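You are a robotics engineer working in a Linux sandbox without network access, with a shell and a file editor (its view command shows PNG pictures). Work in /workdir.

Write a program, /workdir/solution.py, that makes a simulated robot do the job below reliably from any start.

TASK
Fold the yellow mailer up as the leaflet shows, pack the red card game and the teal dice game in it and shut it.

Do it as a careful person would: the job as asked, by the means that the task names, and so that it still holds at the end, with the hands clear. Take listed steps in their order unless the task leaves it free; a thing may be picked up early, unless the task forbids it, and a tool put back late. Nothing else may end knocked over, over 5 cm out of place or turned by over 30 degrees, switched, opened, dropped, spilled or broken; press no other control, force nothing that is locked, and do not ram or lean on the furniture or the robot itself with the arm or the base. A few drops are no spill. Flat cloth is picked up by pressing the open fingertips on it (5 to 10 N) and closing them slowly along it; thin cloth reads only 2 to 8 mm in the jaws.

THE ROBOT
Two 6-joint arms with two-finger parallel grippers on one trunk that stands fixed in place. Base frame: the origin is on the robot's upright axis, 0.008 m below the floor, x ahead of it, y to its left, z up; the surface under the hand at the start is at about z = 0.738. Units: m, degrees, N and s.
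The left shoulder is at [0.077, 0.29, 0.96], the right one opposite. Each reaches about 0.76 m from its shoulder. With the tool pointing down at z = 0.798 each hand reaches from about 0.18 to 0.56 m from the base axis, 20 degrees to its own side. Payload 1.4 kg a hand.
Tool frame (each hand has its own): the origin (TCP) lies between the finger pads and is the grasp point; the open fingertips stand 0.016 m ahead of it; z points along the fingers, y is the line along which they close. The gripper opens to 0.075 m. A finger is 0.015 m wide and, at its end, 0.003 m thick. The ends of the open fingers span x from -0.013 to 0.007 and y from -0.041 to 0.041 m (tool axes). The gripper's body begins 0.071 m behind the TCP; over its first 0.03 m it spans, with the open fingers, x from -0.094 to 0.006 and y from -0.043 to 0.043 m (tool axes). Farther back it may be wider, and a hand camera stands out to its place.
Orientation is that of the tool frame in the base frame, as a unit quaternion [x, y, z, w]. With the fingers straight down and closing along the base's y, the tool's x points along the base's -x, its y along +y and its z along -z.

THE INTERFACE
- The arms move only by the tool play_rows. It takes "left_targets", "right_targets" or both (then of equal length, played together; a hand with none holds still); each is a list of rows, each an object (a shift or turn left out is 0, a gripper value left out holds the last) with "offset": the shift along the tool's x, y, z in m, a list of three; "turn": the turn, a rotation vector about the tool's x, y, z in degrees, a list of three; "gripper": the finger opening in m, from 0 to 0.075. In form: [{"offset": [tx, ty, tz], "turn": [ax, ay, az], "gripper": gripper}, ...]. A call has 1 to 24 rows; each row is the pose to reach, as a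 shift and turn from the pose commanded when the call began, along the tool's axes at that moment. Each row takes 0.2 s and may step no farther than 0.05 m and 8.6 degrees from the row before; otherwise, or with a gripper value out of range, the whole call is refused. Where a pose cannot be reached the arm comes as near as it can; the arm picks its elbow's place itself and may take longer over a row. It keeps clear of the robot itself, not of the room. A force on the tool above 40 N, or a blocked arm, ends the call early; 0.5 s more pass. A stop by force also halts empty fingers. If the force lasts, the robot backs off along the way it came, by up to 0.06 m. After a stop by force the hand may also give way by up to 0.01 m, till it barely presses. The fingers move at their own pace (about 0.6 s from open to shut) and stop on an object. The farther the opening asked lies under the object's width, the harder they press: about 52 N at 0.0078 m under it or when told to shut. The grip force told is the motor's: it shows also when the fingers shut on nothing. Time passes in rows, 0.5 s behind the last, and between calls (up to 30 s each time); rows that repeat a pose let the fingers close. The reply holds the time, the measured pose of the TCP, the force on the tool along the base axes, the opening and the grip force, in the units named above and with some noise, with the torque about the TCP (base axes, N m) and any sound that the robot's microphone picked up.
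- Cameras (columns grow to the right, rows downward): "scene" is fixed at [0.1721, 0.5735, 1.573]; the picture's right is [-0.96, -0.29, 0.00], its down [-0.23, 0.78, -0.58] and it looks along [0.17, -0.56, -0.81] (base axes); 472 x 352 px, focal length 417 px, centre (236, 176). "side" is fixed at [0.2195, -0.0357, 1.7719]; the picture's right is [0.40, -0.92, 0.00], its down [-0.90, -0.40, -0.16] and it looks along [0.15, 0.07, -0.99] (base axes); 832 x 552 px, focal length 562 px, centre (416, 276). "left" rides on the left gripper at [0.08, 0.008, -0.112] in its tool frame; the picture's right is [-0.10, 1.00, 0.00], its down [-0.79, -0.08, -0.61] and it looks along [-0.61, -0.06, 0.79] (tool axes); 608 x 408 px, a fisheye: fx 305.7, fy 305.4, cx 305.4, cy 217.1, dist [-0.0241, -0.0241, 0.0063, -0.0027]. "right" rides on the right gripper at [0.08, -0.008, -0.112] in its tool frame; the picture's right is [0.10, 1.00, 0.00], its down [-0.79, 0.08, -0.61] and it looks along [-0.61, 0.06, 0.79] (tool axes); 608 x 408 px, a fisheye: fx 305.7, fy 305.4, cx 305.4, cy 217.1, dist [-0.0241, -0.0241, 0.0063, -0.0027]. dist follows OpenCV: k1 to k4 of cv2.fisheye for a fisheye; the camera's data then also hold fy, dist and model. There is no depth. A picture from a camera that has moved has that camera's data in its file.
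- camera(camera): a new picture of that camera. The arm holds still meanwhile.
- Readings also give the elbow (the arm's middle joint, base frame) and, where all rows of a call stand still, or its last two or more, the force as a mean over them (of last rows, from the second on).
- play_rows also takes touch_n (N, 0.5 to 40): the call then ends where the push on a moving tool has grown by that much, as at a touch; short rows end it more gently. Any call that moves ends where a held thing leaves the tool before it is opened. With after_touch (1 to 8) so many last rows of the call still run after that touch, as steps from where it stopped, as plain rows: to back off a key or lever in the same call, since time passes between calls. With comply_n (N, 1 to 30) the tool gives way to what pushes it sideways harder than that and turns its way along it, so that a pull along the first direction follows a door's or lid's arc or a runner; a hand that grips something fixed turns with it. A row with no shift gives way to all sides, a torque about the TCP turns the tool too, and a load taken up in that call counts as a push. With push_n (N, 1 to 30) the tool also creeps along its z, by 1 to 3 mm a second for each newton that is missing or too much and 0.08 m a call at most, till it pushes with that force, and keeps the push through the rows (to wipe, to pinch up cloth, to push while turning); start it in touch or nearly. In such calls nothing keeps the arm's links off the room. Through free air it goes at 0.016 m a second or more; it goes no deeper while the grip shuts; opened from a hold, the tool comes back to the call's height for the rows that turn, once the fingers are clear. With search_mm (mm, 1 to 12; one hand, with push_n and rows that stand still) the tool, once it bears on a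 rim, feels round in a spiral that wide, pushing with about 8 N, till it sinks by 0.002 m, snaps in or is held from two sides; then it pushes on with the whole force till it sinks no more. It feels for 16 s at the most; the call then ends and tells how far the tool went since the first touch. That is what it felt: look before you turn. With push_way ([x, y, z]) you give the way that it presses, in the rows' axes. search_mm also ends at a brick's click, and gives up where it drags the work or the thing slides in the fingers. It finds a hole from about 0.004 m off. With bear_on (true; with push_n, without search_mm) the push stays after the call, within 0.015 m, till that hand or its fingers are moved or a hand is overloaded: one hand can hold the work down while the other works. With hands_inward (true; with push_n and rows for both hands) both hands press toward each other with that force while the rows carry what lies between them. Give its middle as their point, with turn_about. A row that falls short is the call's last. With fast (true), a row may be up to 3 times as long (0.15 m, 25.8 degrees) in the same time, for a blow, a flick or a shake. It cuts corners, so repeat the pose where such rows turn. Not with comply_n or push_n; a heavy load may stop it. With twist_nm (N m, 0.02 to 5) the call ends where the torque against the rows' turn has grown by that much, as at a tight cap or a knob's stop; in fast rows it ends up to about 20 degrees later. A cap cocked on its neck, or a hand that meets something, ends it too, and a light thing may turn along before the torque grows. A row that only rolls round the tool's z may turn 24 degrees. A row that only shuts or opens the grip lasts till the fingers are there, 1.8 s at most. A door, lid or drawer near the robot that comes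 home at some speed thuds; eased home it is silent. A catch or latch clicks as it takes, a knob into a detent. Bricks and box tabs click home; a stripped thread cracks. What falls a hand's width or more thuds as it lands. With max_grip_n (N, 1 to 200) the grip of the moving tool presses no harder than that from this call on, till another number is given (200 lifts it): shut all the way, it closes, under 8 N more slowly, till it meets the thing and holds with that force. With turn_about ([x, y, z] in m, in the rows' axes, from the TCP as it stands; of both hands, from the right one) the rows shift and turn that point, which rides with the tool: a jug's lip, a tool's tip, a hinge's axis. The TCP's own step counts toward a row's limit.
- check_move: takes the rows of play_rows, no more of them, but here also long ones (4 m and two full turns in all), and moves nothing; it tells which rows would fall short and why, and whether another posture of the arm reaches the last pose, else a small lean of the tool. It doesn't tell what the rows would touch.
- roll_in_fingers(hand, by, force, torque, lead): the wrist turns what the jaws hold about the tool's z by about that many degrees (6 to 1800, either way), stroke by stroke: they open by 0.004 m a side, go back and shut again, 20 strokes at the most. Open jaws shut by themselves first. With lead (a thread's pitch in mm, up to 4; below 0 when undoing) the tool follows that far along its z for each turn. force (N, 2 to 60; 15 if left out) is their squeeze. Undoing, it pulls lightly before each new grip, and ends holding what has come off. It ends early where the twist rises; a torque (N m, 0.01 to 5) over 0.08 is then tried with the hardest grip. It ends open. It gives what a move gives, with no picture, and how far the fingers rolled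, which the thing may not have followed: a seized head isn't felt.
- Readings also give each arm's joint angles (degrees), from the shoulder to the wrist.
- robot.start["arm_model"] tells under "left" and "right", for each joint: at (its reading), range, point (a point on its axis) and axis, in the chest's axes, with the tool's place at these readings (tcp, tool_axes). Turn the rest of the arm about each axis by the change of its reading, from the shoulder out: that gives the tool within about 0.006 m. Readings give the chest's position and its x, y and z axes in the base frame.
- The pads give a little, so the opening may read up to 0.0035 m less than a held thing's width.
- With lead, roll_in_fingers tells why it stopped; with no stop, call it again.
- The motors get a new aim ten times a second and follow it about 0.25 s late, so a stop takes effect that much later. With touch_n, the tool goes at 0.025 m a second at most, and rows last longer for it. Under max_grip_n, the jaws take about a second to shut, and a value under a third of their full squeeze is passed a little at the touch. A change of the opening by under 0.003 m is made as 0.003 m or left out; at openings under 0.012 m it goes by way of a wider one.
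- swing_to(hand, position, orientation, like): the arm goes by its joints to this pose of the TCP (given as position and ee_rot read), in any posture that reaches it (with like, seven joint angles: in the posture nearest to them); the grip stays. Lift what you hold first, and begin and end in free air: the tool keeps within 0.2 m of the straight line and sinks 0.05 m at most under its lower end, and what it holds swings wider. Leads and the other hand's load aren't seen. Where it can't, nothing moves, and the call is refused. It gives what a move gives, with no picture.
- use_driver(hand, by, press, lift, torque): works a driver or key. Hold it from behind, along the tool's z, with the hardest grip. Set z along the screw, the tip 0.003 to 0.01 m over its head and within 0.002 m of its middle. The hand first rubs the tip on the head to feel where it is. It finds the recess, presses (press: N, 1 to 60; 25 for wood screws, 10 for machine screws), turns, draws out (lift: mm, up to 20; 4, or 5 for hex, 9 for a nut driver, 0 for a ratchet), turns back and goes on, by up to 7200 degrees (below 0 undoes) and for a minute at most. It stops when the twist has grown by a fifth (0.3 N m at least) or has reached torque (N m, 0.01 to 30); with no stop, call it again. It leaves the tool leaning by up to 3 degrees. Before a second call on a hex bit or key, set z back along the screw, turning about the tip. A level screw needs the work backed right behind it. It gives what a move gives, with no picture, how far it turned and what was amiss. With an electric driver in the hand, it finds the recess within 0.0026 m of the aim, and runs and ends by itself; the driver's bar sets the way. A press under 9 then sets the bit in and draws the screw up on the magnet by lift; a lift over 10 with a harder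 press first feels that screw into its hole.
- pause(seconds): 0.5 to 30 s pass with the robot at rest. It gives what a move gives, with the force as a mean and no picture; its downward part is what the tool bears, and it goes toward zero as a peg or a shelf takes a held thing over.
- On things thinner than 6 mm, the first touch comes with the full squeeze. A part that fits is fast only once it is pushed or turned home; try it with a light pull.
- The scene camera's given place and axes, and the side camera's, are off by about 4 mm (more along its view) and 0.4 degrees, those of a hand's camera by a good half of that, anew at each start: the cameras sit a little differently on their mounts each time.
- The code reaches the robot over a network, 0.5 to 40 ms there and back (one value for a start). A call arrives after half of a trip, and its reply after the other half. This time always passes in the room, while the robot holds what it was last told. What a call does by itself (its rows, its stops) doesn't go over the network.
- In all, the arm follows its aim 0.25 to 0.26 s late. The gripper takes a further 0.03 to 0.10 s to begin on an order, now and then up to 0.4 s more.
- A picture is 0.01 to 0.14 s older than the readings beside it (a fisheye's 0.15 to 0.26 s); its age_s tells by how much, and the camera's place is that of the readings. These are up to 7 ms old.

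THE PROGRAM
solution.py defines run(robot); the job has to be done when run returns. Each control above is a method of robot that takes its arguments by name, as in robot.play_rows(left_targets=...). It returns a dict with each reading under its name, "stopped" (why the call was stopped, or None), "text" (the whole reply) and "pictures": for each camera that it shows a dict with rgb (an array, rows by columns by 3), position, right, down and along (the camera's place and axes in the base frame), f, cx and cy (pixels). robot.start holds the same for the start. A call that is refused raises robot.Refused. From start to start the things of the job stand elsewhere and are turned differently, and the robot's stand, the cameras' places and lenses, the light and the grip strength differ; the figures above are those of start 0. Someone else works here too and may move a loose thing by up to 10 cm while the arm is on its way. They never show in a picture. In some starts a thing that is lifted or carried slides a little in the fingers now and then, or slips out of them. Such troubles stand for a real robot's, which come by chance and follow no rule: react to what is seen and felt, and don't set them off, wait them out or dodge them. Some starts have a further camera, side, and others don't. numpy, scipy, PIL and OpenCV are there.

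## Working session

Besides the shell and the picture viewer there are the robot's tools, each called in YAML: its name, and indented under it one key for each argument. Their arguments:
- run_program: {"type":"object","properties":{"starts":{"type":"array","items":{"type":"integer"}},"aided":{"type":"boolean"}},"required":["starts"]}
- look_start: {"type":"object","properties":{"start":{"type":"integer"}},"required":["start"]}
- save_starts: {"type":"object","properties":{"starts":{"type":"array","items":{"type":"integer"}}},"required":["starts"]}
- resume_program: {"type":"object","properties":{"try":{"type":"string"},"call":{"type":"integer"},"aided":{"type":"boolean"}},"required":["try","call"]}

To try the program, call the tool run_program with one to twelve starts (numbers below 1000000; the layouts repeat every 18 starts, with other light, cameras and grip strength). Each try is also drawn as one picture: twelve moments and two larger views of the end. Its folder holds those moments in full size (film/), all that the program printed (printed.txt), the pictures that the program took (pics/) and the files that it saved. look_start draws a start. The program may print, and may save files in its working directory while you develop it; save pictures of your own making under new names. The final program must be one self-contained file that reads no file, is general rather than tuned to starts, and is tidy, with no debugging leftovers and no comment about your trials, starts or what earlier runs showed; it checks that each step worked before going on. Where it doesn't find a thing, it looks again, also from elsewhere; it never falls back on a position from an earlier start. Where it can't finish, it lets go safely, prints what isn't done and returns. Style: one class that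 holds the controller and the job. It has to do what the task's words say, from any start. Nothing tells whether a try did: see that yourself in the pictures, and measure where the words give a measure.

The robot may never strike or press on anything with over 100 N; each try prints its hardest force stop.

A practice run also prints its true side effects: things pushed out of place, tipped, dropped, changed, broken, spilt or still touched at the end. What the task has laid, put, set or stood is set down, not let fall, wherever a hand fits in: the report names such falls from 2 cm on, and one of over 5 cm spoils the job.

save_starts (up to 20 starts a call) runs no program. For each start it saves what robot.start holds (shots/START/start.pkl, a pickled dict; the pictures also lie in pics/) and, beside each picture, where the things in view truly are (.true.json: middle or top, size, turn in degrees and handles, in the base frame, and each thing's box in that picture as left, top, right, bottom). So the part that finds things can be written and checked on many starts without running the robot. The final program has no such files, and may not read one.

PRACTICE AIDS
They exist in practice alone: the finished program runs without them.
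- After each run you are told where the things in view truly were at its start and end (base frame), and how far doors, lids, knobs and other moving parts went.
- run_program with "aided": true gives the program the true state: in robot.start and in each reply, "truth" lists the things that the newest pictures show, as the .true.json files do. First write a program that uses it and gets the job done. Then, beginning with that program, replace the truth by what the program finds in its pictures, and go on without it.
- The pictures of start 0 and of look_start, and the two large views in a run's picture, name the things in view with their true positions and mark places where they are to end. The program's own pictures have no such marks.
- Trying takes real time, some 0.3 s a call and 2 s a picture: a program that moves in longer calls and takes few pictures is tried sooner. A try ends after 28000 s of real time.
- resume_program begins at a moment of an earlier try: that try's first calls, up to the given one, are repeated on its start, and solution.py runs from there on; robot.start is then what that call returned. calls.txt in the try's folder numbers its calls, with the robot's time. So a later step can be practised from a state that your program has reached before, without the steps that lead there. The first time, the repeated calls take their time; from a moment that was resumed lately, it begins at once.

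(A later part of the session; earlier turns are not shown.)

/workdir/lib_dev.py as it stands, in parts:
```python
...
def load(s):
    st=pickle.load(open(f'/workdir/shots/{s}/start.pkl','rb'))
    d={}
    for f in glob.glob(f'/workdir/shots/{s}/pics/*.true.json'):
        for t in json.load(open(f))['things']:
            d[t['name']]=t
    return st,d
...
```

View /workdir/v/rect5.png

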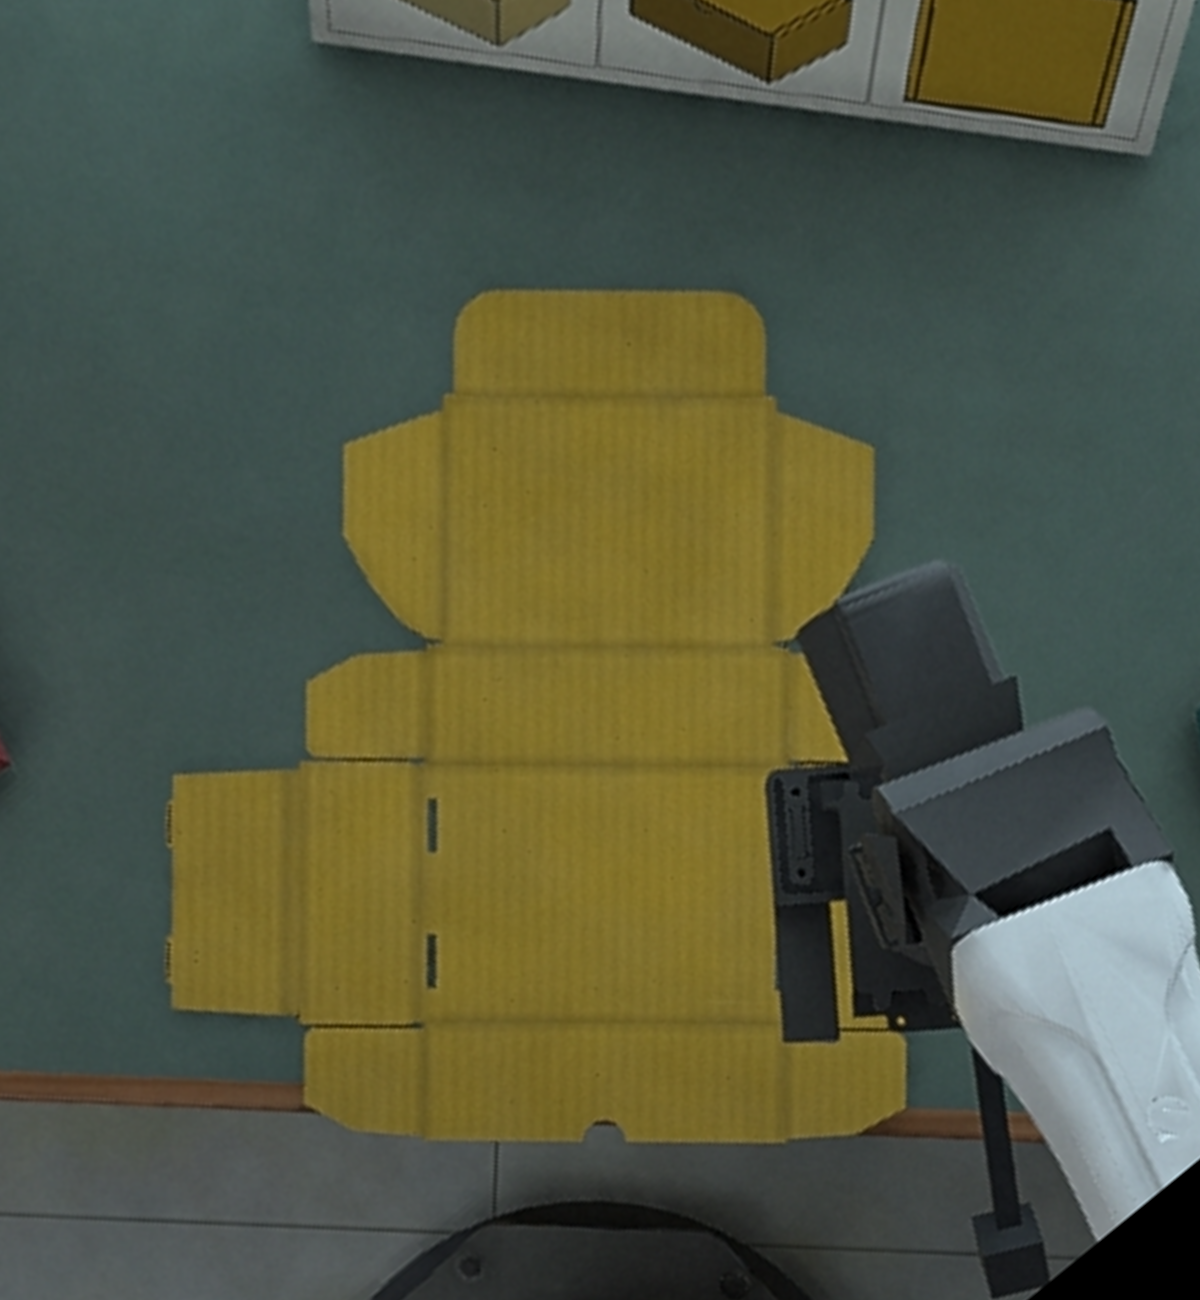

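View /workdir/runs/002_start2/pics/000_side.png

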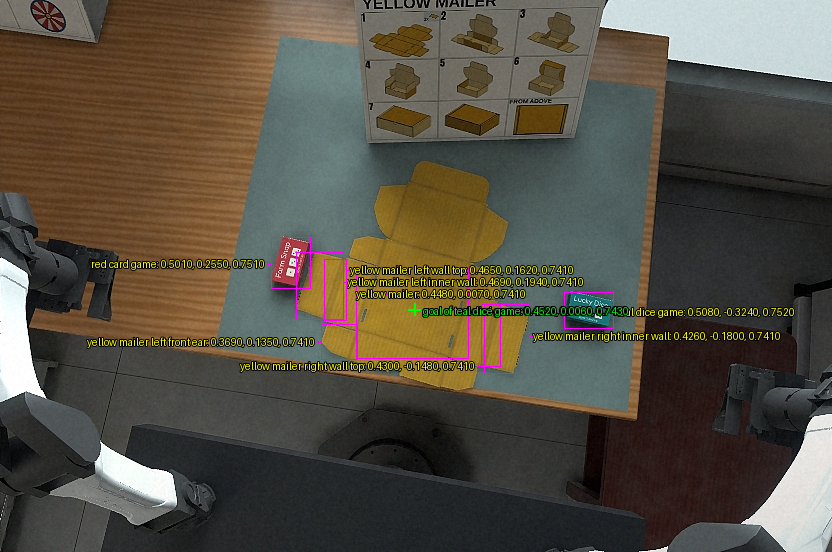

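```bash
cd /workdir && cat > base0.py <<'E'
import numpy as np, time, pickle
from scipy.spatial.transform import Rotation as Rot
DOWN=np.array([[-1,0,0],[0,1,0],[0,0,-1.]])
def rot(ax,deg): return Rot.from_rotvec(np.radians(deg)*np.array(ax,float)/np.linalg.norm(ax)).as_matrix()
X,Y,Z=np.eye(3)
class C:
    def __init__(s,robot):
        s.r=robot; s.last=robot.start
        s.cmd={h:s.meas(h) for h in('left','right')}
    def meas(s,h): return np.array(s.last[h+'_position']),Rot.from_quat(s.last[h+'_ee_rot']).as_matrix()
    def move(s,left=None,right=None,step=0.04,dstep=8,hold=0,**kw):
        T={h:t for h,t in(('left',left),('right',right)) if t is not None}
        n=1
        for h,t in T.items():
            p0,R0=s.cmd[h]
            n=max(n,int(np.ceil(np.linalg.norm(np.array(t[0])-p0)/step)),int(np.ceil(np.degrees(Rot.from_matrix(R0.T@t[1]).magnitude())/dstep)))
        path={}
        for h,t in T.items():
            p0,R0=s.cmd[h]; rv=Rot.from_matrix(R0.T@t[1]).as_rotvec()
            path[h]=[(p0+(np.array(t[0])-p0)*k/n,R0@Rot.from_rotvec(rv*k/n).as_matrix(),t[2] if len(t)>2 else None) for k in list(range(1,n+1))+[n]*hold]
        return s.play(path,**kw)
    def play(s,path,**kw):
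        n=len(next(iter(path.values())))
        for i in range(0,n,24):
            a={}
            for h,P in path.items():
                p0,R0=s.cmd[h]; rows=[]
                for p,R,g in P[i:i+24]:
                    row={'offset':(R0.T@(p-p0)).tolist(),'turn':np.degrees(Rot.from_matrix(R0.T@R).as_rotvec()).tolist()}
                    if g is not None: row['gripper']=float(g)
                    rows.append(row)
                a[h+'_targets']=rows; s.cmd[h]=(p,R)
            s.last=s.r.play_rows(**a,**kw)
            if s.last['stopped']:
                print('STOP',s.last['stopped']); break
        return s.last
    def swing(s,h,p,R,**kw):
        s.last=s.r.swing_to(hand=h,position=list(map(float,p)),orientation=Rot.from_matrix(R).as_quat().tolist(),**kw)
        s.cmd[h]=(np.array(p,float),R)
        return s.last
    def show(s,tag=''):
        for h in('left','right'):
            p,R=s.meas(h); pc,Rc=s.cmd[h]
            print(tag,'t',s.last['time'],h,'p',p,'err mm',np.round((p-pc)*1000,1),'deg',np.round(np.degrees(Rot.from_matrix(R@Rc.T).as_rotvec()),1),'F',s.last[h+'_ft_force'],'w',s.last[h+'_width'],'q',s.last[h+'_joint angles'])
E
cat base0.py > solution.py; cat >> solution.py <<'E'
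def run(robot):
    c=C(robot)
    print([a for a in dir(robot) if not a.startswith('_')])
    t=time.time()
    r=c.move(left=([0.36,0.08,0.88],DOWN,0.04),right=([0.33,-0.25,0.92],DOWN))
    print(time.time()-t,r.keys(),r['pictures'].keys()); print(r['text']); c.show()
    # right looks at left
    R=rot(Z,90)@rot(Y,-70)@DOWN
    r=robot.check_move(right_targets=[{'offset':[0,0,0.01]},{'offset':[-0.6,0,0.01]}]); print(r)
    r=c.swing('right',[0.38,-0.06,0.97],R); print(r['text']); c.show()
    for a in (0,45,90,-45,-90,-135):
        r=c.move(left=([0.38,0.03,0.84],rot(Z,a)@DOWN,0.04),hold=2); c.show(a); print(r['text'][:200])
        t=time.time()
        r=robot.camera(camera='right'); print(time.time()-t,r.keys(),r['text'])
        r=robot.camera(camera='left')
        r=robot.camera(camera='scene')
    print(r.get('truth'))
E
```

```text
(no output)
```

run_program:
  starts: [16]
  aided: true

```text
start 16: the program ran to its end; ended at 15 s after 27 calls; force stops 0; side effects: none; picture: runs/003_start16/film.png
truly, at the start (base frame, m): yellow mailer middle [0.316, -0.016, 0.735], turned -90.0 degrees; red card game middle [0.379, 0.344, 0.744], turned 86.0 degrees; yellow mailer inside top [0.32, -0.016, 0.736], turned -90.0 degrees; teal dice game middle [0.451, -0.341, 0.745], turned -76.0 degrees; yellow mailer right outer wall middle [0.317, -0.139, 0.735], turned to 0.0 degrees (shut 90.0, open 0.0); yellow mailer right wall top middle [0.317, -0.172, 0.735], turned to 0.0 degrees (shut 90.0, open 0.0); yellow mailer right inner wall middle [0.317, -0.204, 0.735], turned to 0.0 degrees (shut 90.0, open 0.0); yellow mailer right front ear middle [0.225, -0.135, 0.735], turned to -0.0 degrees (shut 90.0, open 0.0); yellow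 mailer left front ear middle [0.223, 0.102, 0.735], turned to -0.0 degrees (shut 90.0, open 0.0); yellow mailer right back ear middle [0.409, -0.134, 0.735], turned to 0.0 degrees (shut 90.0, open 0.0); yellow mailer left outer wall middle [0.315, 0.107, 0.735], turned to 0.0 degrees (shut 90.0, open 0.0); yellow mailer left wall top middle [0.315, 0.14, 0.735], turned to 0.0 degrees (shut 90.0, open 0.0); yellow mailer left inner wall middle [0.315, 0.172, 0.735], turned to 0.0 degrees (shut 90.0, open 0.0); yellow mailer front wall middle [0.223, -0.017, 0.735], turned to 0.0 degrees (shut 90.0, open 0.0); yellow mailer back wall middle [0.41, -0.015, 0.735], turned to -0.0 degrees (shut 90.0, open 0.0); yellow mailer left back ear middle [0.408, 0.103, 0.735], turned to 0.0 degrees (shut 90.0, open 0.0)
truly, at the end (base frame, m): yellow mailer middle [0.316, -0.016, 0.735], turned -90.0 degrees; red card game middle [0.379, 0.344, 0.744], turned 86.0 degrees; yellow mailer inside top [0.32, -0.016, 0.736], turned -90.0 degrees; teal dice game middle [0.451, -0.341, 0.745], turned -76.0 degrees; yellow mailer back wall middle [0.41, -0.015, 0.735], turned to -0.0 degrees (shut 90.0, open 0.0); yellow mailer left back ear middle [0.408, 0.103, 0.735], turned to 0.0 degrees (shut 90.0, open 0.0); yellow mailer left outer wall middle [0.315, 0.107, 0.735], turned to 0.0 degrees (shut 90.0, open 0.0); yellow mailer left wall top middle [0.315, 0.14, 0.735], turned to 0.0 degrees (shut 90.0, open 0.0); yellow mailer left lid wing middle [0.502, 0.089, 0.735], turned to 0.0 degrees (shut 90.0, open 0.0); yellow mailer lid middle [0.502, -0.015, 0.735], turned to -0.0 degrees (shut 90.0, open 0.0); yellow mailer left inner wall middle [0.315, 0.172, 0.735], turned to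 0.0 degrees (shut 90.0, open 0.0); yellow mailer front wall middle [0.223, -0.017, 0.735], turned to 0.0 degrees (shut 90.0, open 0.0); yellow mailer left front ear middle [0.223, 0.102, 0.735], turned to -0.0 degrees (shut 90.0, open 0.0); yellow mailer right back ear middle [0.409, -0.134, 0.735], turned to 0.0 degrees (shut 90.0, open 0.0); yellow mailer right outer wall middle [0.317, -0.139, 0.735], turned to 0.0 degrees (shut 90.0, open 0.0); yellow mailer right lid wing middle [0.504, -0.119, 0.735], turned to 0.0 degrees (shut 90.0, open 0.0)
truly, parts that move: yellow mailer right outer wall turns from 90 (shut) to 0 (open) degrees: 0 at the start, 0 to 0 on the way, 0 at the end; yellow mailer right wall top turns from 90 (shut) to 0 (open) degrees: 0 at the start, 0 to 0 on the way, 0 at the end; yellow mailer right inner wall turns from 90 (shut) to 0 (open) degrees: 0 at the start, 0 to 0 on the way, 0 at the end; yellow mailer right front ear turns from 90 (shut) to 0 (open) degrees: -0 at the start, -0 to -0 on the way, -0 at the end; yellow mailer left front ear turns from 90 (shut) to 0 (open) degrees: -0 at the start, -0 to -0 on the way, -0 at the end; yellow mailer right back ear turns from 90 (shut) to 0 (open) degrees: 0 at the start, 0 to 0 on the way, 0 at the end; yellow mailer left outer wall turns from 90 (shut) to 0 (open) degrees: 0 at the start, 0 to 0 on the way, 0 at the end; yellow mailer left wall top turns from 90 (shut) to 0 (open) degrees: 0 at the start, 0 to 0 on the way, 0 at the end
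.733, 0.757]}, {'name': 'yellow mailer back wall', 'centre': [0.41, -0.015, 0.735], 'moves': 'turns', 'axis': [0.01, -1.0, 0.0], 'pivot': [0.38, -0.016, 0.735], 'now': -0.0, 'shut_open': [90.0, 0.0]}, {'name': 'yellow mailer left back ear', 'centre': [0.408, 0.103, 0.735], 'handles': [[0.403, 0.126, 0.735]], 'moves': 'turns', 'axis': [1.0, 0.01, 0.0], 'pivot': [0.41, 0.074, 0.735], 'now': 0.0, 'shut_open': [90.0, 0.0]}, {'name': 'yellow mailer left outer wall', 'centre': [0.315, 0.107, 0.735], 'moves': 'turns', 'axis': [1.0, 0.01, 0.0], 'pivot': [0.316, 0.077, 0.735], 'now': 0.0, 'shut_open': [90.0, 0.0]}, {'name': 'yellow mailer left wall top', 'centre': [0.315, 0.14, 0.735], 'moves': 'turns', 'axis': [1.0, 0.01, 0.0], 'pivot': [0.315, 0.136, 0.735], 'now': 0.0, 'shut_open': [90.0, 0.0]}, {'name': 'yellow mailer left lid wing', 'centre': [0.502, 0.089, 0.735], 'handles': [[0.516, 0.109, 0.735]], 'moves': 'turns', 'axis': [1.0, 0.01, 0.0], 'pivot': [0.499, 0.067, 0.735], 'now': 0.0, 'shut_open': [90.0, 0.0]}, {'name': 'yellow mailer lid', 'centre': [0.502, -0.015, 0.735], 'moves': 'turns', 'axis': [0.01, -1.0, 0.0], 'pivot': [0.439, -0.015, 0.735], 'now': -0.0, 'shut_open': [90.0, 0.0]}, {'name': 'yellow mailer left inner wall', 'centre': [0.315, 0.172, 0.735], 'handles': [[0.315, 0.193, 0.735]], 'moves': 'turns', 'axis': [1.0, 0.01, 0.0], 'pivot': [0.315, 0.143, 0.735], 'now': 0.0, 'shut_open': [90.0, 0.0]}, {'name': 'yellow mailer front wall', 'centre': [0.223, -0.017, 0.735], 'moves': 'turns', 'axis': [-0.01, 1.0, 0.0], 'pivot': [0.252, -0.016, 0.735], 'now': 0.0, 'shut_open': [90.0, 0.0]}, {'name': 'yellow mailer left front ear', 'centre': [0.223, 0.102, 0.735], 'handles': [[0.227, 0.125, 0.735]], 'moves': 'turns', 'axis': [1.0, 0.01, 0.0], 'pivot': [0.221, 0.073, 0.735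], 'now': -0.0, 'shut_open': [90.0, 0.0]}, {'name': 'yellow mailer right back ear', 'centre': [0.409, -0.134, 0.735], 'handles': [[0.405, -0.157, 0.735]], 'moves': 'turns', 'axis': [-1.0, -0.01, 0.0], 'pivot': [0.411, -0.105, 0.735], 'now': 0.0, 'shut_open': [90.0, 0.0]}, {'name': 'yellow mailer right outer wall', 'centre': [0.317, -0.139, 0.735], 'moves': 'turns', 'axis': [-1.0, -0.01, 0.0], 'pivot': [0.317, -0.109, 0.735], 'now': 0.0, 'shut_open': [90.0, 0.0]}, {'name': 'yellow mailer right lid wing', 'centre': [0.504, -0.119, 0.735], 'handles': [[0.518, -0.139, 0.735]], 'moves': 'turns', 'axis': [-1.0, -0.01, 0.0], 'pivot': [0.5, -0.097, 0.735], 'now': 0.0, 'shut_open': [90.0, 0.0]}]
```

```bash
cd /workdir; ls runs/003_start16 runs/003_start16/*/; cut -c1-700 runs/003_start16/printed.txt | head -150; cat runs/003_start16/calls.txt
```

```text
runs/003_start16:
calls.txt
film
film.png
pics
printed.txt
solution.py

runs/003_start16/film/:
00_0s.png
01_4s.png
02_4s.png
03_6s.png
04_8s.png
05_8s.png
06_13s.png
07_13s.png
08_14s.png
09_15s.png
10_15s.png
11_15s.png

runs/003_start16/pics/:
000_left.json
000_left.png
000_right.json
000_right.png
000_scene.json
000_scene.png
000_side.json
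000_side.png
005_right.json
005_right.png
006_left.json
006_left.png
007_scene.json
007_scene.png
009_right.json
009_right.png
010_left.json
010_left.png
011_scene.json
011_scene.png
013_right.json
013_right.png
014_left.json
014_left.png
015_scene.json
015_scene.png
017_right.json
017_right.png
018_left.json
018_left.png
019_scene.json
019_scene.png
021_right.json
021_right.png
022_left.json
022_left.png
023_scene.json
023_scene.png
025_right.json
025_right.png
026_left.json
026_left.png
027_scene.json
027_scene.png
['Refused', 'start']
0.995166540145874 dict_keys(['stopped', 'text', 'time', 'left_position', 'left_ee_rot', 'left_ft_force', 'left_moment', 'left_width', 'left_gripper_force', 'left_joint angles', 'left_elbow', 'right_position', 'right_ee_rot', 'right_ft_force', 'right_moment', 'right_width', 'right_gripper_force', 'right_joint angles', 'right_elbow', "left joints allow a turn about the tool's z of", "right joints allow a turn about the tool's z of", 'chest position', 'chest axes', 'truth', 'pictures']) dict_keys([])
time: 1.6
left_position: [0.3546, 0.081, 0.8824]
left_ee_rot: [-0.001, 1.0, -0.002, -0.002]
left_ft_force: [-6.9, 3.8, -1.2]
left_moment: [0.01, 0.06, 0.07]
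left_width: 0.04
left_gripper_force: 0.0
left_joint angles: [32.7, 31.8, 0.0, 86.2, 62.1, 89.7, 32.9]
left_elbow: [0.1939, 0.214, 1.1839]
right_position: [0.3303, -0.2494, 0.9214]
right_ee_rot: [0.0, 1.0, -0.003, 0.0]
right_ft_force: [3.0, 1.8, 1.2]
right_moment: [-0.02, 0.08, -0.08]
right_width: 0.0751
right_gripper_force: 0.0
right_joint angles: [9.3, 11.6, 0.0, 105.2, 63.3, 90.3, 9.3]
right_elbow: [0.1319, -0.288, 1.2191]
left joints allow a turn about the tool's z of: [160.0, -80.0]
right joints allow a turn about the tool's z of: [110.0, -130.0]
chest position: [-0.0001, -0.0, 0.96]
chest axes: [[1.0, 0.0, 0.0], [0.0, 1.0, 0.0], [0.0, 0.0, 1.0]]
 t 1.6 left p [0.3546 0.081  0.8824] err mm [-5.4  1.   2.4] deg [-0.2  0.2  0.1] F [-6.9, 3.8, -1.2] w 0.04 q [32.7, 31.8, 0.0, 86.2, 62.1, 89.7, 32.9]
 t 1.6 right p [ 0.3303 -0.2494  0.9214] err mm [0.3 0.6 1.4] deg [-0.3 -0.  -0. ] F [3.0, 1.8, 1.2] w 0.0751 q [9.3, 11.6, 0.0, 105.2, 63.3, 90.3, 9.3]
{'stopped': None, 'text': 'right hand would fall short: row 2 (row 2: joint 4 at its end (1 is at the shoulder); short by 0.426 m and 0.0 degrees; no clear posture reaches the last pose from here)', 'right hand would fall short': 'row 2 (row 2: joint 4 at its end (1 is at the shoulder); short by 0.426 m and 0.0 degrees; no clear posture reaches the last pose from here)', 'truth': [{'name': 'yellow mailer', 'centre': [0.316, -0.016, 0.735], 'size': [0.186, 0.128, 0.003], 'yaw': -90.0, 'tilt': 0, 'foot_top_z': [0.733, 0.736]}, {'name': 'red card game', 'centre': [0.379, 0.344, 0.744], 'size': [0.088, 0.052, 0.022], 'yaw': 86.0, 'tilt': 0, 'foot_top_z': [0.733, 0.755]}, {'name': 'yellow mailer 
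time: 2.7
left_position: [0.3546, 0.0811, 0.8824]
left_ee_rot: [-0.001, 1.0, -0.002, -0.002]
left_ft_force: [-4.0, 3.1, -1.0]
left_moment: [-0.03, 0.08, 0.06]
left_width: 0.04
left_gripper_force: 0.2
left_joint angles: [32.7, 31.8, 0.0, 86.2, 62.1, 89.7, 32.9]
left_elbow: [0.1939, 0.214, 1.1839]
right_position: [0.3833, -0.0614, 0.9675]
right_ee_rot: [-0.573, 0.589, 0.402, 0.404]
right_ft_force: [4.9, -0.5, -1.1]
right_moment: [-0.11, 0.1, -0.09]
right_width: 0.0751
right_gripper_force: 0.0
right_joint angles: [17.0, 7.9, 0.0, 118.5, 14.2, 26.9, -46.7]
right_elbow: [0.1142, -0.2832, 1.2211]
chest position: [-0.0001, -0.0, 0.96]
chest axes: [[1.0, 0.0, 0.0], [0.0, 1.0, 0.0], [0.0, 0.0, 1.0]]
 t 2.7 left p [0.3546 0.0811 0.8824] err mm [-5.4  1.1  2.4] deg [-0.2  0.2  0.1] F [-4.0, 3.1, -1.0] w 0.04 q [32.7, 31.8, 0.0, 86.2, 62.1, 89.7, 32.9]
 t 2.7 right p [ 0.3833 -0.0614  0.9675] err mm [ 3.3 -1.4 -2.5] deg [-0.5  0.6 -1.2] F [4.9, -0.5, -1.1] w 0.0751 q [17.0, 7.9, 0.0, 118.5, 14.2, 26.9, -46.7]
0 t 4.1 left p [0.3795 0.0309 0.8443] err mm [-0.5  0.9  4.3] deg [-0.6 -0.2 -0.3] F [-5.0, 4.2, -0.6] w 0.04 q [36.4, 44.8, 0.0, 73.4, 61.3, 89.6, 36.0]
0 t 4.1 right p [ 0.3834 -0.0616  0.9671] err mm [ 3.4 -1.6 -2.9] deg [-0.5  0.3 -1. ] F [1.2, 0.7, -0.8] w 0.0751 q [17.0, 8.0, 0.0, 118.5, 14.3, 26.9, -47.3]
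time: 4.1
left_position: [0.3795, 0.0309, 0.8443]
left_ee_rot: [0.003, 1.0, -0.005, 0.002]
left_ft_force: [-5.0, 4.2, -0.6]
left_mean force: [-6.43, 5.33, -0.69]
left_moment: [-0.03, 0.03, -0.06]
left
0.967353105545044 dict_keys(['stopped', 'text', 'taken', 'truth', 'pictures']) taken
45 t 6.3 left p [0.3763 0.0288 0.8348] err mm [-3.7 -1.2 -5.2] deg [ 0.2  1.  -0.6] F [4.6, -3.8, -0.2] w 0.04 q [34.5, 40.0, 0.0, 84.0, 56.8, 89.7, 79.0]
45 t 6.3 right p [ 0.3834 -0.0616  0.9671] err mm [ 3.4 -1.6 -2.9] deg [-0.5  0.3 -1. ] F [1.1, -0.1, -1.0] w 0.0751 q [17.0, 8.0, 0.0, 118.5, 14.3, 26.9, -47.2]
time: 6.3
left_position: [0.3763, 0.0288, 0.8348]
left_ee_rot: [-0.378, 0.926, 0.005, -0.007]
left_ft_force: [4.6, -3.8, -0.2]
left_mean force: [6.24, -4.71, -0.95]
left_moment: [0.01, 0.07, -0.06]
le
0.624908447265625 dict_keys(['stopped', 'text', 'taken', 'truth', 'pictures']) taken
90 t 8.2 left p [0.3764 0.0332 0.8327] err mm [-3.6  3.2 -7.3] deg [ 0.9  1.4 -7.9] F [4.6, -3.6, -1.0] w 0.04 q [34.8, 34.4, 0.0, 93.8, 53.4, 90.1, 116.9]
90 t 8.2 right p [ 0.3882 -0.0633  0.9673] err mm [ 8.2 -3.3 -2.7] deg [-0.7 -1.5 -1.2] F [1.5, -0.8, -0.9] w 0.0751 q [16.7, 8.0, 0.0, 118.5, 13.6, 27.5, -48.3]
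time: 8.2
left_position: [0.3764, 0.0332, 0.8327]
left_ee_rot: [-0.657, 0.754, 0.014, -0.003]
left_ft_force: [4.6, -3.6, -1.0]
left_moment: [0.04, 0.11, -0.11]
left_width: 0.04
left_gripper_force: 0.1
0.6662836074829102 dict_keys(['stopped', 'text', 'taken', 'truth', 'pictures']) taken
-45 t 12.7 left p [0.3838 0.0323 0.8419] err mm [3.8 2.3 1.9] deg [-0.1 -0.5 -6.1] F [3.1, -1.8, 1.3] w 0.04 q [40.8, 47.7, 0.0, 68.7, 63.1, 90.2, -10.4]
-45 t 12.7 right p [ 0.3742 -0.0568  0.9679] err mm [-5.8  3.2 -2.1] deg [0.1 1.8 0.8] F [0.6, -0.7, -0.5] w 0.0751 q [17.7, 8.0, 0.0, 118.5, 15.6, 25.5, -47.2]
time: 12.7
left_position: [0.3838, 0.0323, 0.8419]
left_ee_rot: [0.431, 0.902, 0.001, 0.004]
left_ft_force: [3.1, -1.8, 1.3]
left_mean force: [3.45, -2.58, 0.61]
left_moment: [0.04, -0.01, 0.03]
left_
0.679692268371582 dict_keys(['stopped', 'text', 'taken', 'truth', 'pictures']) taken
-90 t 13.6 left p [0.3832 0.0328 0.8413] err mm [3.2 2.8 1.3] deg [-0.2 -0.4 38. ] F [2.6, -1.7, 1.0] w 0.04 q [40.8, 47.7, 0.0, 68.9, 63.2, 90.2, -11.0]
-90 t 13.6 right p [ 0.3742 -0.0568  0.9679] err mm [-5.8  3.2 -2.1] deg [0.1 1.8 0.8] F [0.5, 0.2, -0.1] w 0.0751 q [17.7, 8.0, 0.0, 118.5, 15.6, 25.5, -47.2]
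time: 13.6
left_position: [0.3832, 0.0328, 0.8413]
left_ee_rot: [0.438, 0.899, 0.001, 0.004]
left_ft_force: [2.6, -1.7, 1.0]
left_moment: [0.05, 0.03, 0.12]
left_width: 0.04
left_gripper_force: 0.1
le
0.6632764339447021 dict_keys(['stopped', 'text', 'taken', 'truth', 'pictures']) taken
-135 t 14.4 left p [0.3831 0.0328 0.8413] err mm [3.1 2.8 1.3] deg [-0.4 -0.3 83. ] F [1.6, -1.0, 1.0] w 0.04 q [40.8, 47.7, 0.0, 68.9, 63.2, 90.2, -11.0]
-135 t 14.4 right p [ 0.3742 -0.0568  0.9679] err mm [-5.8  3.2 -2.1] deg [0.1 1.8 0.8] F [2.5, 1.2, 0.9] w 0.0751 q [17.7, 8.0, 0.0, 118.5, 15.6, 25.5, -47.2]
time: 14.4
left_position: [0.3831, 0.0328, 0.8413]
left_ee_rot: [0.438, 0.899, 0.001, 0.004]
left_ft_force: [1.6, -1.0, 1.0]
left_moment: [0.03, -0.02, 0.08]
left_width: 0.04
left_gripper_force: 0.1
l
0.6097476482391357 dict_keys(['stopped', 'text', 'taken', 'truth', 'pictures']) taken
[{'name': 'yellow mailer', 'centre': [0.316, -0.016, 0.735], 'size': [0.186, 0.128, 0.003], 'yaw': -90.0, 'tilt': 0, 'foot_top_z': [0.733, 0.736]}, {'name': 'red card game', 'centre': [0.379, 0.344, 0.744], 'size': [0.088, 0.052, 0.022], 'yaw': 86.0, 'tilt': 0, 'foot_top_z': [0.733, 0.755]}, {'name': 'yellow mailer inside', 'top': [0.32, -0.016, 0.736], 'size': [0.142, 0.101], 'yaw': -90.0}, {'name': 'teal dice game', 'centre': [0.451, -0.341, 0.745], 'size': [0.08, 0.05, 0.024], 'yaw': -76.0, 'tilt': 0, 'foot_top_z': [0.733, 0.757]}, {'name': 'yellow mailer back wall', 'centre': [0.41, -0.015, 0.735], 'moves': 'turns', 'axis': [0.01, -1.0, 0.0], 'pivot': [0.38, -0.016, 0.735], 'now': -0.0, 
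1 1.6 s play_rows
2 1.6 s check_move
3 2.7 s swing_to
4 4.1 s play_rows
5 4.1 s camera
6 4.2 s camera
7 4.2 s camera
8 6.3 s play_rows
9 6.4 s camera
10 6.4 s camera
11 6.5 s camera
12 8.2 s play_rows
13 8.2 s camera
14 8.3 s camera
15 8.3 s camera
16 12.7 s play_rows
17 12.7 s camera
18 12.8 s camera
19 12.8 s camera
20 13.6 s play_rows
21 13.6 s camera
22 13.6 s camera
23 13.7 s camera
24 14.4 s play_rows
25 14.4 s camera
26 14.5 s camera
27 14.5 s camera
```

View /workdir/runs/003_start16/film.png

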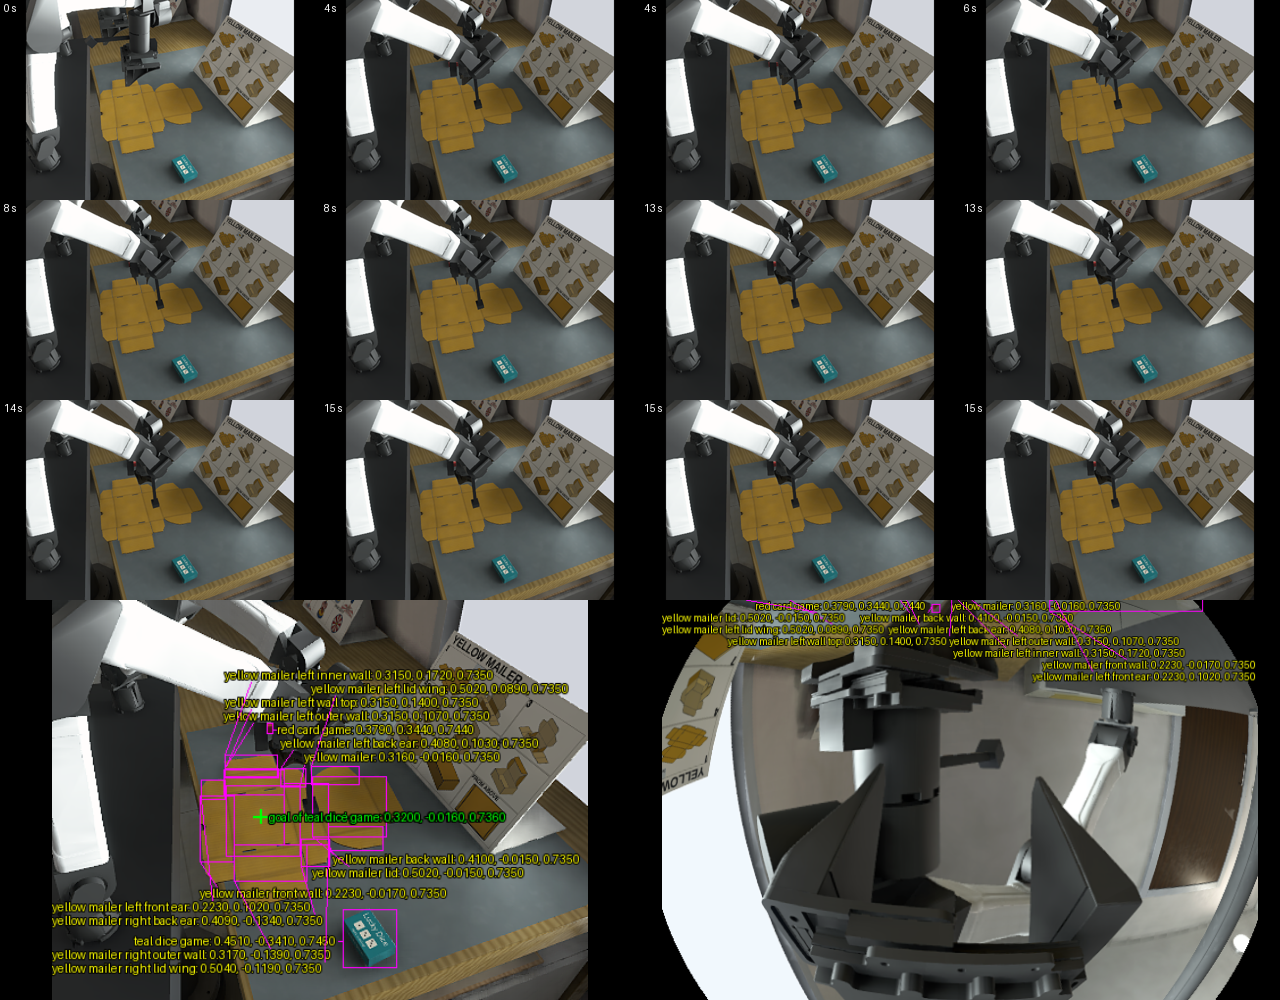

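```bash
cd /workdir && cat > kin0.py <<'E'
import numpy as np, pickle
from scipy.spatial.transform import Rotation as Rot
def zero_model(m,chest):
    # bring model to a reference config
    at=np.radians(m['at']);P=np.array(m['point'],float);A=np.array(m['axis'],float)
    tcp=np.array(m['tcp']);R=np.array(m['tool_axes']).T
    ref=np.radians([0,0,0,90,0,90,0])
    for j in range(7):
        if j==2: continue
        Q=Rot.from_rotvec(A[j]/np.linalg.norm(A[j])*(ref[j]-at[j])).as_matrix()
        P[j+1:]=(P[j+1:]-P[j])@Q.T+P[j]; A[j+1:]=A[j+1:]@Q.T; tcp=Q@(tcp-P[j])+P[j]; R=Q@R
    return P,A,tcp,R
if __name__=='__main__':
    np.set_printoptions(precision=4,suppress=True)
    for s in (0,5):
      st=pickle.load(open(f'shots/{s}/start.pkl','rb'))
      for h in('left','right'):
        P,A,t,R=zero_model(st['arm_model'][h],None)
        print(h);print(np.c_[P,A]);print(t,R.ravel())
E
python3 kin0.py
```

```text
left
[[ 0.06    0.3    -0.0409  0.      0.     -1.    ]
 [ 0.08    0.2999  0.      0.      1.      0.    ]
 [ 0.08    0.2999  0.      0.      0.      0.    ]
 [ 0.08    0.3     0.264   0.      1.     -0.    ]
 [ 0.325   0.3     0.324   0.      1.     -0.    ]
 [ 0.3991  0.3     0.3635 -0.0001  0.      1.    ]
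 [ 0.4343  0.3     0.324  -1.     -0.0001 -0.    ]]
[0.5654 0.3    0.2799] [-0.     -0.0001  1.     -0.      1.      0.0001 -1.     -0.      0.    ]
right
[[ 0.06   -0.3    -0.0409  0.      0.      1.    ]
 [ 0.08   -0.2999  0.     -0.      1.0001  0.    ]
 [ 0.08   -0.2999  0.      0.      0.      0.    ]
 [ 0.08   -0.2999  0.264  -0.      1.0001  0.    ]
 [ 0.3251 -0.3     0.324  -0.      1.0001  0.    ]
 [ 0.399  -0.3     0.3635  0.0001  0.     -1.0001]
 [ 0.4344 -0.3     0.324   1.     -0.0001  0.0001]]
[ 0.5654 -0.3     0.28  ] [ 0.      0.      1.     -0.      1.     -0.0001 -1.      0.      0.0001]
left
[[ 0.06    0.3    -0.0409  0.      0.     -1.    ]
 [ 0.08    0.3    -0.      0.0001  1.      0.    ]
 [ 0.08    0.3    -0.      0.      0.      0.    ]
 [ 0.0801  0.3     0.264   0.0001  1.      0.    ]
 [ 0.325   0.3     0.324   0.0001  1.      0.    ]
 [ 0.3991  0.3     0.3635 -0.0001  0.      1.    ]
 [ 0.4343  0.3     0.324  -1.      0.     -0.0001]]
[0.5654 0.2999 0.28  ] [ 0.     -0.      1.     -0.      1.     -0.     -1.     -0.0001  0.0001]
right
[[ 0.06   -0.3    -0.0409  0.      0.      1.    ]
 [ 0.08   -0.3     0.     -0.      1.      0.    ]
 [ 0.08   -0.3     0.      0.      0.      0.    ]
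 [ 0.08   -0.3     0.264  -0.      1.      0.    ]
 [ 0.325  -0.2999  0.324  -0.      1.      0.    ]
 [ 0.399  -0.2999  0.3635  0.0001  0.     -1.    ]
 [ 0.4343 -0.3     0.324   1.      0.0001  0.0001]]
[ 0.5654 -0.3     0.28  ] [ 0.     -0.0001  1.     -0.0002  1.      0.0001 -1.     -0.0001  0.0001]
```

```bash
cd /workdir && cat >> base0.py <<'E'
SIDE={'left':1,'right':-1}
LIM=np.array([[-148,173],[-88,118],[2,175],[-88,88],[2,178],[-118,118.]])
def fk(h,q,full=False):
    s=SIDE[h]; R=rot(Z,-s*q[0]); p=np.array([0.06,0.3*s,0.96])+R@[0.02,0,0]; pts=[p]
    R=R@rot(Y,q[1]); p=p+R@[0,0,0.264]; pts.append(p)
    R=R@rot(Y,q[2]-90); p=p+R@[0.245,0,0.06]; pts.append(p)
    R=R@rot(Y,q[3]); p=p+R@[0.074,0,0]; pts.append(p)
    R=R@rot(Z,s*(q[4]-90))@rot(X,-s*q[5])@rot(Y,90); p=p+R@[0.044,0,0.1664]
    return (p,R,pts) if full else (p,R)
def ik(h,p,R):
    s=SIDE[h]; W=np.array(p)-R@[0.044,0,0.1664]-[0.06,0.3*s,0.96]
    a=np.degrees(np.arctan2(W[1],W[0])); A=rot(Z,a); z=A.T@R[:,2]
    yaw=np.degrees(np.arcsin(np.clip(z[1],-1,1))); pitch=np.degrees(np.arctan2(-z[2],z[0]))
    B=A@rot(Y,pitch); M=(B@rot(Z,yaw)).T@R@rot(Y,-90); roll=np.degrees(np.arctan2(M[2,1],M[1,1]))
    w=A.T@(W-B@[0.074,0,0]); r,hh=w[0]-0.02,w[2]
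    L1,L2=0.264,np.hypot(0.245,0.06); d=np.hypot(r,hh)
    if d>L1+L2: return None
    e=np.degrees(np.arccos(np.clip((L1*L1+d*d-L2*L2)/(2*L1*d),-1,1))); q2=90-np.degrees(np.arctan2(hh,r))-e
    q4=180-np.degrees(np.arccos(np.clip((L1*L1+L2*L2-d*d)/(2*L1*L2),-1,1)))+np.degrees(np.arctan2(0.06,0.245))
    return np.array([-s*a,q2,q4,pitch-q2-q4+90,90+s*yaw,-s*roll])
def margin(h,p,R):
    q=ik(h,p,R)
    return -99 if q is None else min((q-LIM[:,0]).min(),(LIM[:,1]-q).min())
def frame(z,x):
    z=np.array(z,float)/np.linalg.norm(z); x=np.array(x,float); x=x-z*(x@z); x/=np.linalg.norm(x)
    return np.stack([x,np.cross(z,x),z],1)
E
python3 - <<'E'
from base0 import *
st=pickle.load(open('shots/0/start.pkl','rb'))
for h in SIDE:
    q=np.delete(st[h+'_joint angles'],2); print(fk(h,q)[0],st[h+'_position'],q,ik(h,st[h+'_position'],Rot.from_quat(st[h+'_ee_rot']).as_matrix()))
print(ik('right',[0.3833, -0.0614, 0.9675],Rot.from_quat([-0.573, 0.589, 0.402, 0.404]).as_matrix()))
for p in ([0.40,-0.02,0.88],):
  print(ik('right',p,frame([0.5,1,0],Z)))
for a in (-90,-45,0,45,90): print(ik('left',[0.42,0.2,0.86],rot(Z,a)@DOWN))
E
cat base0.py > solution.py; cat >> solution.py <<'E'
def run(robot):
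    c=C(robot)
    r=c.move(left=([0.42,0.22,0.86],DOWN,0.04),right=([0.33,-0.25,0.92],DOWN))
    r=c.swing('right',[0.33,0.04,0.89],frame([0.6,1,0.1],Z)); c.show()
    for g in (0.075,0.0):
      for a in (-120,-75,-30,15,60):
        r=c.move(left=([0.42,0.22,0.84],rot(Z,a)@DOWN,g),hold=2); c.show(a)
        r=robot.camera(camera='right')
      r=robot.camera(camera='left')
      r=robot.camera(camera='scene')
E
```

```text
[0.30299169 0.13652452 1.00186823] [0.3029, 0.1366, 1.002] [29.5 13.  85.1 81.9 89.6 29.2] [29.4955192  13.00953102 85.06398413 81.95794146 89.58803712 29.15163246]
[ 0.25904225 -0.08939487  0.99943937] [0.2593, -0.0893, 1.0] [41.2 11.  88.  81.  90.5 40.9] [41.21826091 10.96178029 87.89580589 81.02246805 90.56025501 40.87390083]
[ 16.98052545   7.93753634 118.51098132  14.12967997  26.97515038
 -46.66482813]
[  26.2839938    61.36696352  139.11142384 -110.47838736   52.84904498
  180.        ]
[ 21.80140949  29.88177246  94.41934627  55.69888127  90.
 -68.19859051]
[ 18.53269549  35.11214633  86.07942017  58.8084335   90.
 -26.46730451]
[13.90268711 35.91781425 84.76104759 59.32113816 90.         13.90268711]
[ 9.98914217 31.83441879 91.35135295 56.81422826 90.         54.98914217]
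[  8.84181456  25.14005708 101.62906989  53.23087303  90.
  98.84181456]
```

```bash
cd /workdir && python3 - <<'E'
from base0 import *
R=frame([0.0,1,-0.3],-X); tgt=np.array([0.45,0.17,0.87])
p=tgt-R@(np.array([0.08,0,-0.112])+0.27*np.array([-0.35,0,0.937]))
print(p,ik('right',p,R))
for a in (-120,-90,-45,0,45,90): print(ik('left',[0.45,0.17,0.83],rot(Z,a)@DOWN))
E
cat base0.py > solution.py; cat >> solution.py <<'E'
def run(robot):
    c=C(robot)
    r=c.move(left=([0.45,0.19,0.86],DOWN,0.04),right=([0.33,-0.25,0.92],DOWN))
    R=frame([0.0,1,-0.3],-X); tgt=np.array([0.45,0.17,0.87])
    p=tgt-R@(np.array([0.08,0,-0.112])+0.27*np.array([-0.35,0,0.937]))
    r=c.swing('right',p,R); c.show()
    for g in (0.075,0.0):
      for a in (-90,-45,0,45,90):
        r=c.move(left=([0.44,0.15,0.81],rot(Z,a)@DOWN,g),hold=2); c.show(a)
        r=robot.camera(camera='right')
      r=robot.camera(camera='left')
      r=robot.camera(camera='scene')
E
```

```text
[0.4355     0.03495607 0.91051318] [ 22.71082431  41.77901343  99.36262342 -13.29298742  27.92499856
  55.52795313]
[ 24.55127067  35.84461508  92.16637521  51.9890097   90.
 -95.44872933]
[ 24.04422327  40.52068559  84.21346992  55.26584448  90.
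 -65.95577673]
[ 20.93625487  45.88736321  74.78198664  59.33065015  90.
 -24.06374513]
[16.67501769 46.40567314 73.85525606 59.7390708  90.         16.67501769]
[13.21498591 41.71747258 82.13707344 56.14545398 90.         58.21498591]
[ 12.4354415   34.79852795  93.90864569  51.29282636  90.
 102.4354415 ]
```

run_program:
  starts: [16]

```text
start 16: the program ran to its end; ended at 20 s after 27 calls; force stops 0; side effects: none; picture: runs/004_start16/film.png
truly, at the start (base frame, m): yellow mailer middle [0.316, -0.016, 0.735], turned -90.0 degrees; red card game middle [0.379, 0.344, 0.744], turned 86.0 degrees; yellow mailer inside top [0.32, -0.016, 0.736], turned -90.0 degrees; teal dice game middle [0.451, -0.341, 0.745], turned -76.0 degrees; yellow mailer right outer wall middle [0.317, -0.139, 0.735], turned to 0.0 degrees (shut 90.0, open 0.0); yellow mailer right wall top middle [0.317, -0.172, 0.735], turned to 0.0 degrees (shut 90.0, open 0.0); yellow mailer right inner wall middle [0.317, -0.204, 0.735], turned to 0.0 degrees (shut 90.0, open 0.0); yellow mailer right front ear middle [0.225, -0.135, 0.735], turned to -0.0 degrees (shut 90.0, open 0.0); yellow mailer left front ear middle [0.223, 0.102, 0.735], turned to -0.0 degrees (shut 90.0, open 0.0); yellow mailer right back ear middle [0.409, -0.134, 0.735], turned to 0.0 degrees (shut 90.0, open 0.0); yellow mailer left outer wall middle [0.315, 0.107, 0.735], turned to 0.0 degrees (shut 90.0, open 0.0); yellow mailer left wall top middle [0.315, 0.14, 0.735], turned to 0.0 degrees (shut 90.0, open 0.0); yellow mailer left inner wall middle [0.315, 0.172, 0.735], turned to 0.0 degrees (shut 90.0, open 0.0); yellow mailer front wall middle [0.223, -0.017, 0.735], turned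 to 0.0 degrees (shut 90.0, open 0.0); yellow mailer back wall middle [0.41, -0.015, 0.735], turned to -0.0 degrees (shut 90.0, open 0.0); yellow mailer left back ear middle [0.408, 0.103, 0.735], turned to 0.0 degrees (shut 90.0, open 0.0)
truly, at the end (base frame, m): yellow mailer middle [0.316, -0.016, 0.735], turned -90.0 degrees; red card game middle [0.379, 0.344, 0.744], turned 86.0 degrees; yellow mailer inside top [0.32, -0.016, 0.736], turned -90.0 degrees; teal dice game middle [0.451, -0.341, 0.745], turned -76.0 degrees; yellow mailer left back ear middle [0.408, 0.103, 0.735], turned to 0.0 degrees (shut 90.0, open 0.0); yellow mailer left lid wing middle [0.502, 0.089, 0.735], turned to 0.0 degrees (shut 90.0, open 0.0); yellow mailer left inner wall middle [0.315, 0.172, 0.735], turned to 0.0 degrees (shut 90.0, open 0.0); yellow mailer left wall top middle [0.315, 0.14, 0.735], turned to 0.0 degrees (shut 90.0, open 0.0); yellow mailer left outer wall middle [0.315, 0.107, 0.735], turned to 0.0 degrees (shut 90.0, open 0.0); yellow mailer back wall middle [0.41, -0.015, 0.735], turned to -0.0 degrees (shut 90.0, open 0.0); yellow mailer lid middle [0.502, -0.015, 0.735], turned to -0.0 degrees (shut 90.0, open 0.0); yellow mailer tuck flap middle [0.59, -0.014, 0.735], turned to -0.0 degrees (shut 90.0, open 0.0); yellow mailer right lid wing middle [0.504, -0.119, 0.735], turned to 0.0 degrees (shut 90.0, open 0.0); yellow mailer left front ear middle [0.223, 0.102, 0.735], turned to -0.0 degrees (shut 90.0, open 0.0); yellow mailer right back ear middle [0.409, -0.134, 0.735], turned to 0.0 degrees (shut 90.0, open 0.0); yellow mailer right outer wall middle [0.317, -0.139, 0.735], turned to 0.0 degrees (shut 90.0, open 0.0)
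truly, parts that move: yellow mailer right outer wall turns from 90 (shut) to 0 (open) degrees: 0 at the start, 0 to 0 on the way, 0 at the end; yellow mailer right wall top turns from 90 (shut) to 0 (open) degrees: 0 at the start, 0 to 0 on the way, 0 at the end; yellow mailer right inner wall turns from 90 (shut) to 0 (open) degrees: 0 at the start, 0 to 0 on the way, 0 at the end; yellow mailer right front ear turns from 90 (shut) to 0 (open) degrees: -0 at the start, -0 to -0 on the way, -0 at the end; yellow mailer left front ear turns from 90 (shut) to 0 (open) degrees: -0 at the start, -0 to -0 on the way, -0 at the end; yellow mailer right back ear turns from 90 (shut) to 0 (open) degrees: 0 at the start, 0 to 0 on the way, 0 at the end; yellow mailer left outer wall turns from 90 (shut) to 0 (open) degrees: 0 at the start, 0 to 0 on the way, 0 at the end; yellow mailer left wall top turns from 90 (shut) to 0 (open) degrees: 0 at the start, 0 to 0 on the way, 0 at the end
1.6] deg [-0.2 -0.2 -0.9] F [-0.3, -0.1, 0.7] w 0.0751 q [19.7, 47.2, 0.0, 76.9, 55.7, 89.9, 18.8]
0 t 10.9 right p [0.4351 0.0341 0.9142] err mm [-0.4 -0.9  3.7] deg [-0.1 -0.8 -0.3] F [-3.9, -2.1, 1.5] w 0.0751 q [22.7, 40.9, 0.0, 99.8, -13.1, 28.4, 55.1]
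45 t 13.1 left p [0.437  0.1486 0.8044] err mm [-3.  -1.4 -5.6] deg [ 0.1  0.9 -0.7] F [5.9, -2.2, -1.4] w 0.0751 q [16.4, 43.4, 0.0, 85.5, 52.0, 89.9, 60.7]
45 t 13.1 right p [0.4352 0.0341 0.9142] err mm [-0.3 -0.9  3.7] deg [-0.1 -0.8 -0.3] F [-5.0, -0.9, 1.7] w 0.0751 q [22.7, 40.9, 0.0, 99.8, -13.1, 28.4, 55.1]
90 t 15.3 left p [0.4381 0.1502 0.8058] err mm [-1.9  0.2 -4.2] deg [ 0.2  0.8 -0.8] F [4.0, -1.3, -1.5] w 0.0751 q [15.6, 36.6, 0.0, 97.0, 47.1, 89.9, 104.8]
90 t 15.3 right p [0.4352 0.0341 0.9142] err mm [-0.3 -0.9  3.7] deg [-0.1 -0.8 -0.3] F [-4.4, -2.7, 0.2] w 0.0751 q [22.7, 40.9, 0.0, 99.8, -13.1, 28.4, 55.1]
-90 t 17.1 left p [0.4384 0.1515 0.8061] err mm [-1.6  1.5 -3.9] deg [  -1.     0.2 -168.6] F [3.4, -1.5, -0.9] w 0.0 q [15.8, 34.9, 0.0, 99.8, 45.9, 89.9, 117.2]
-90 t 17.1 right p [0.4351 0.0341 0.9142] err mm [-0.4 -0.9  3.7] deg [-0.1 -0.8 -0.3] F [-4.1, -2.3, 1.6] w 0.0751 q [22.7, 40.9, 0.0, 99.8, -13.1, 28.4, 55.1]
-45 t 17.9 left p [0.4385 0.1519 0.8061] err mm [-1.5  1.9 -3.9] deg [9.000e-01 1.000e-01 1.464e+02] F [4.9, -0.5, 0.1] w 0.0 q [15.8, 34.9, 0.0, 99.8, 45.9, 89.9, 117.2]
-45 t 17.9 right p [0.4352 0.0341 0.9142] err mm [-0.3 -0.9  3.7] deg [-0.1 -0.8 -0.3] F [-5.3, -1.9, 1.4] w 0.0751 q [22.7, 40.9, 0.0, 99.8, -13.1, 28.4, 55.1]
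0 t 18.6 left p [0.4387 0.1522 0.806 ] err mm [-1.3  2.2 -4. ] deg [  0.7   0.5 101.4] F [1.3, -0.9, -1.4] w 0.0 q [15.8, 34.9, 0.0, 99.8, 45.9, 89.9, 117.2]
0 t 18.6 right p [0.4352 0.0341 0.9142] err mm [-0.3 -0.9  3.7] deg [-0.1 -0.8 -0.3] F [-4.8, -1.9, 2.0] w 0.0751 q [22.7, 40.9, 0.0, 99.8, -13.1, 28.4, 55.1]
45 t 19.4 left p [0.4392 0.153  0.8062] err mm [-0.8  3.  -3.8] deg [ 0.2  0.7 56.7] F [1.6, -0.8, -1.2] w 0.0 q [15.5, 34.9, 0.0, 99.9, 45.9, 89.7, 117.2]
45 t 19.4 right p [0.4352 0.0341 0.9142] err mm [-0.3 -0.9  3.7] deg [-0.1 -0.8 -0.3] F [-4.7, -2.5, 1.0] w 0.0751 q [22.7, 40.9, 0.0, 99.8, -13.1, 28.4, 55.1]
90 t 20.2 left p [0.4393 0.1533 0.8063] err mm [-0.7  3.3 -3.7] deg [ 0.   0.8 11.7] F [1.3, -0.8, -1.1] w 0.0 q [15.5, 34.9, 0.0, 99.9, 45.9, 89.7, 117.2]
90 t 20.2 right p [0.4352 0.0341 0.9142] err mm [-0.3 -0.9  3.7] deg [-0.1 -0.8 -0.3] F [-4.4, -1.6, 2.1] w 0.0751 q [22.7, 40.9, 0.0, 99.8, -13.1, 28.4, 55.1]
```

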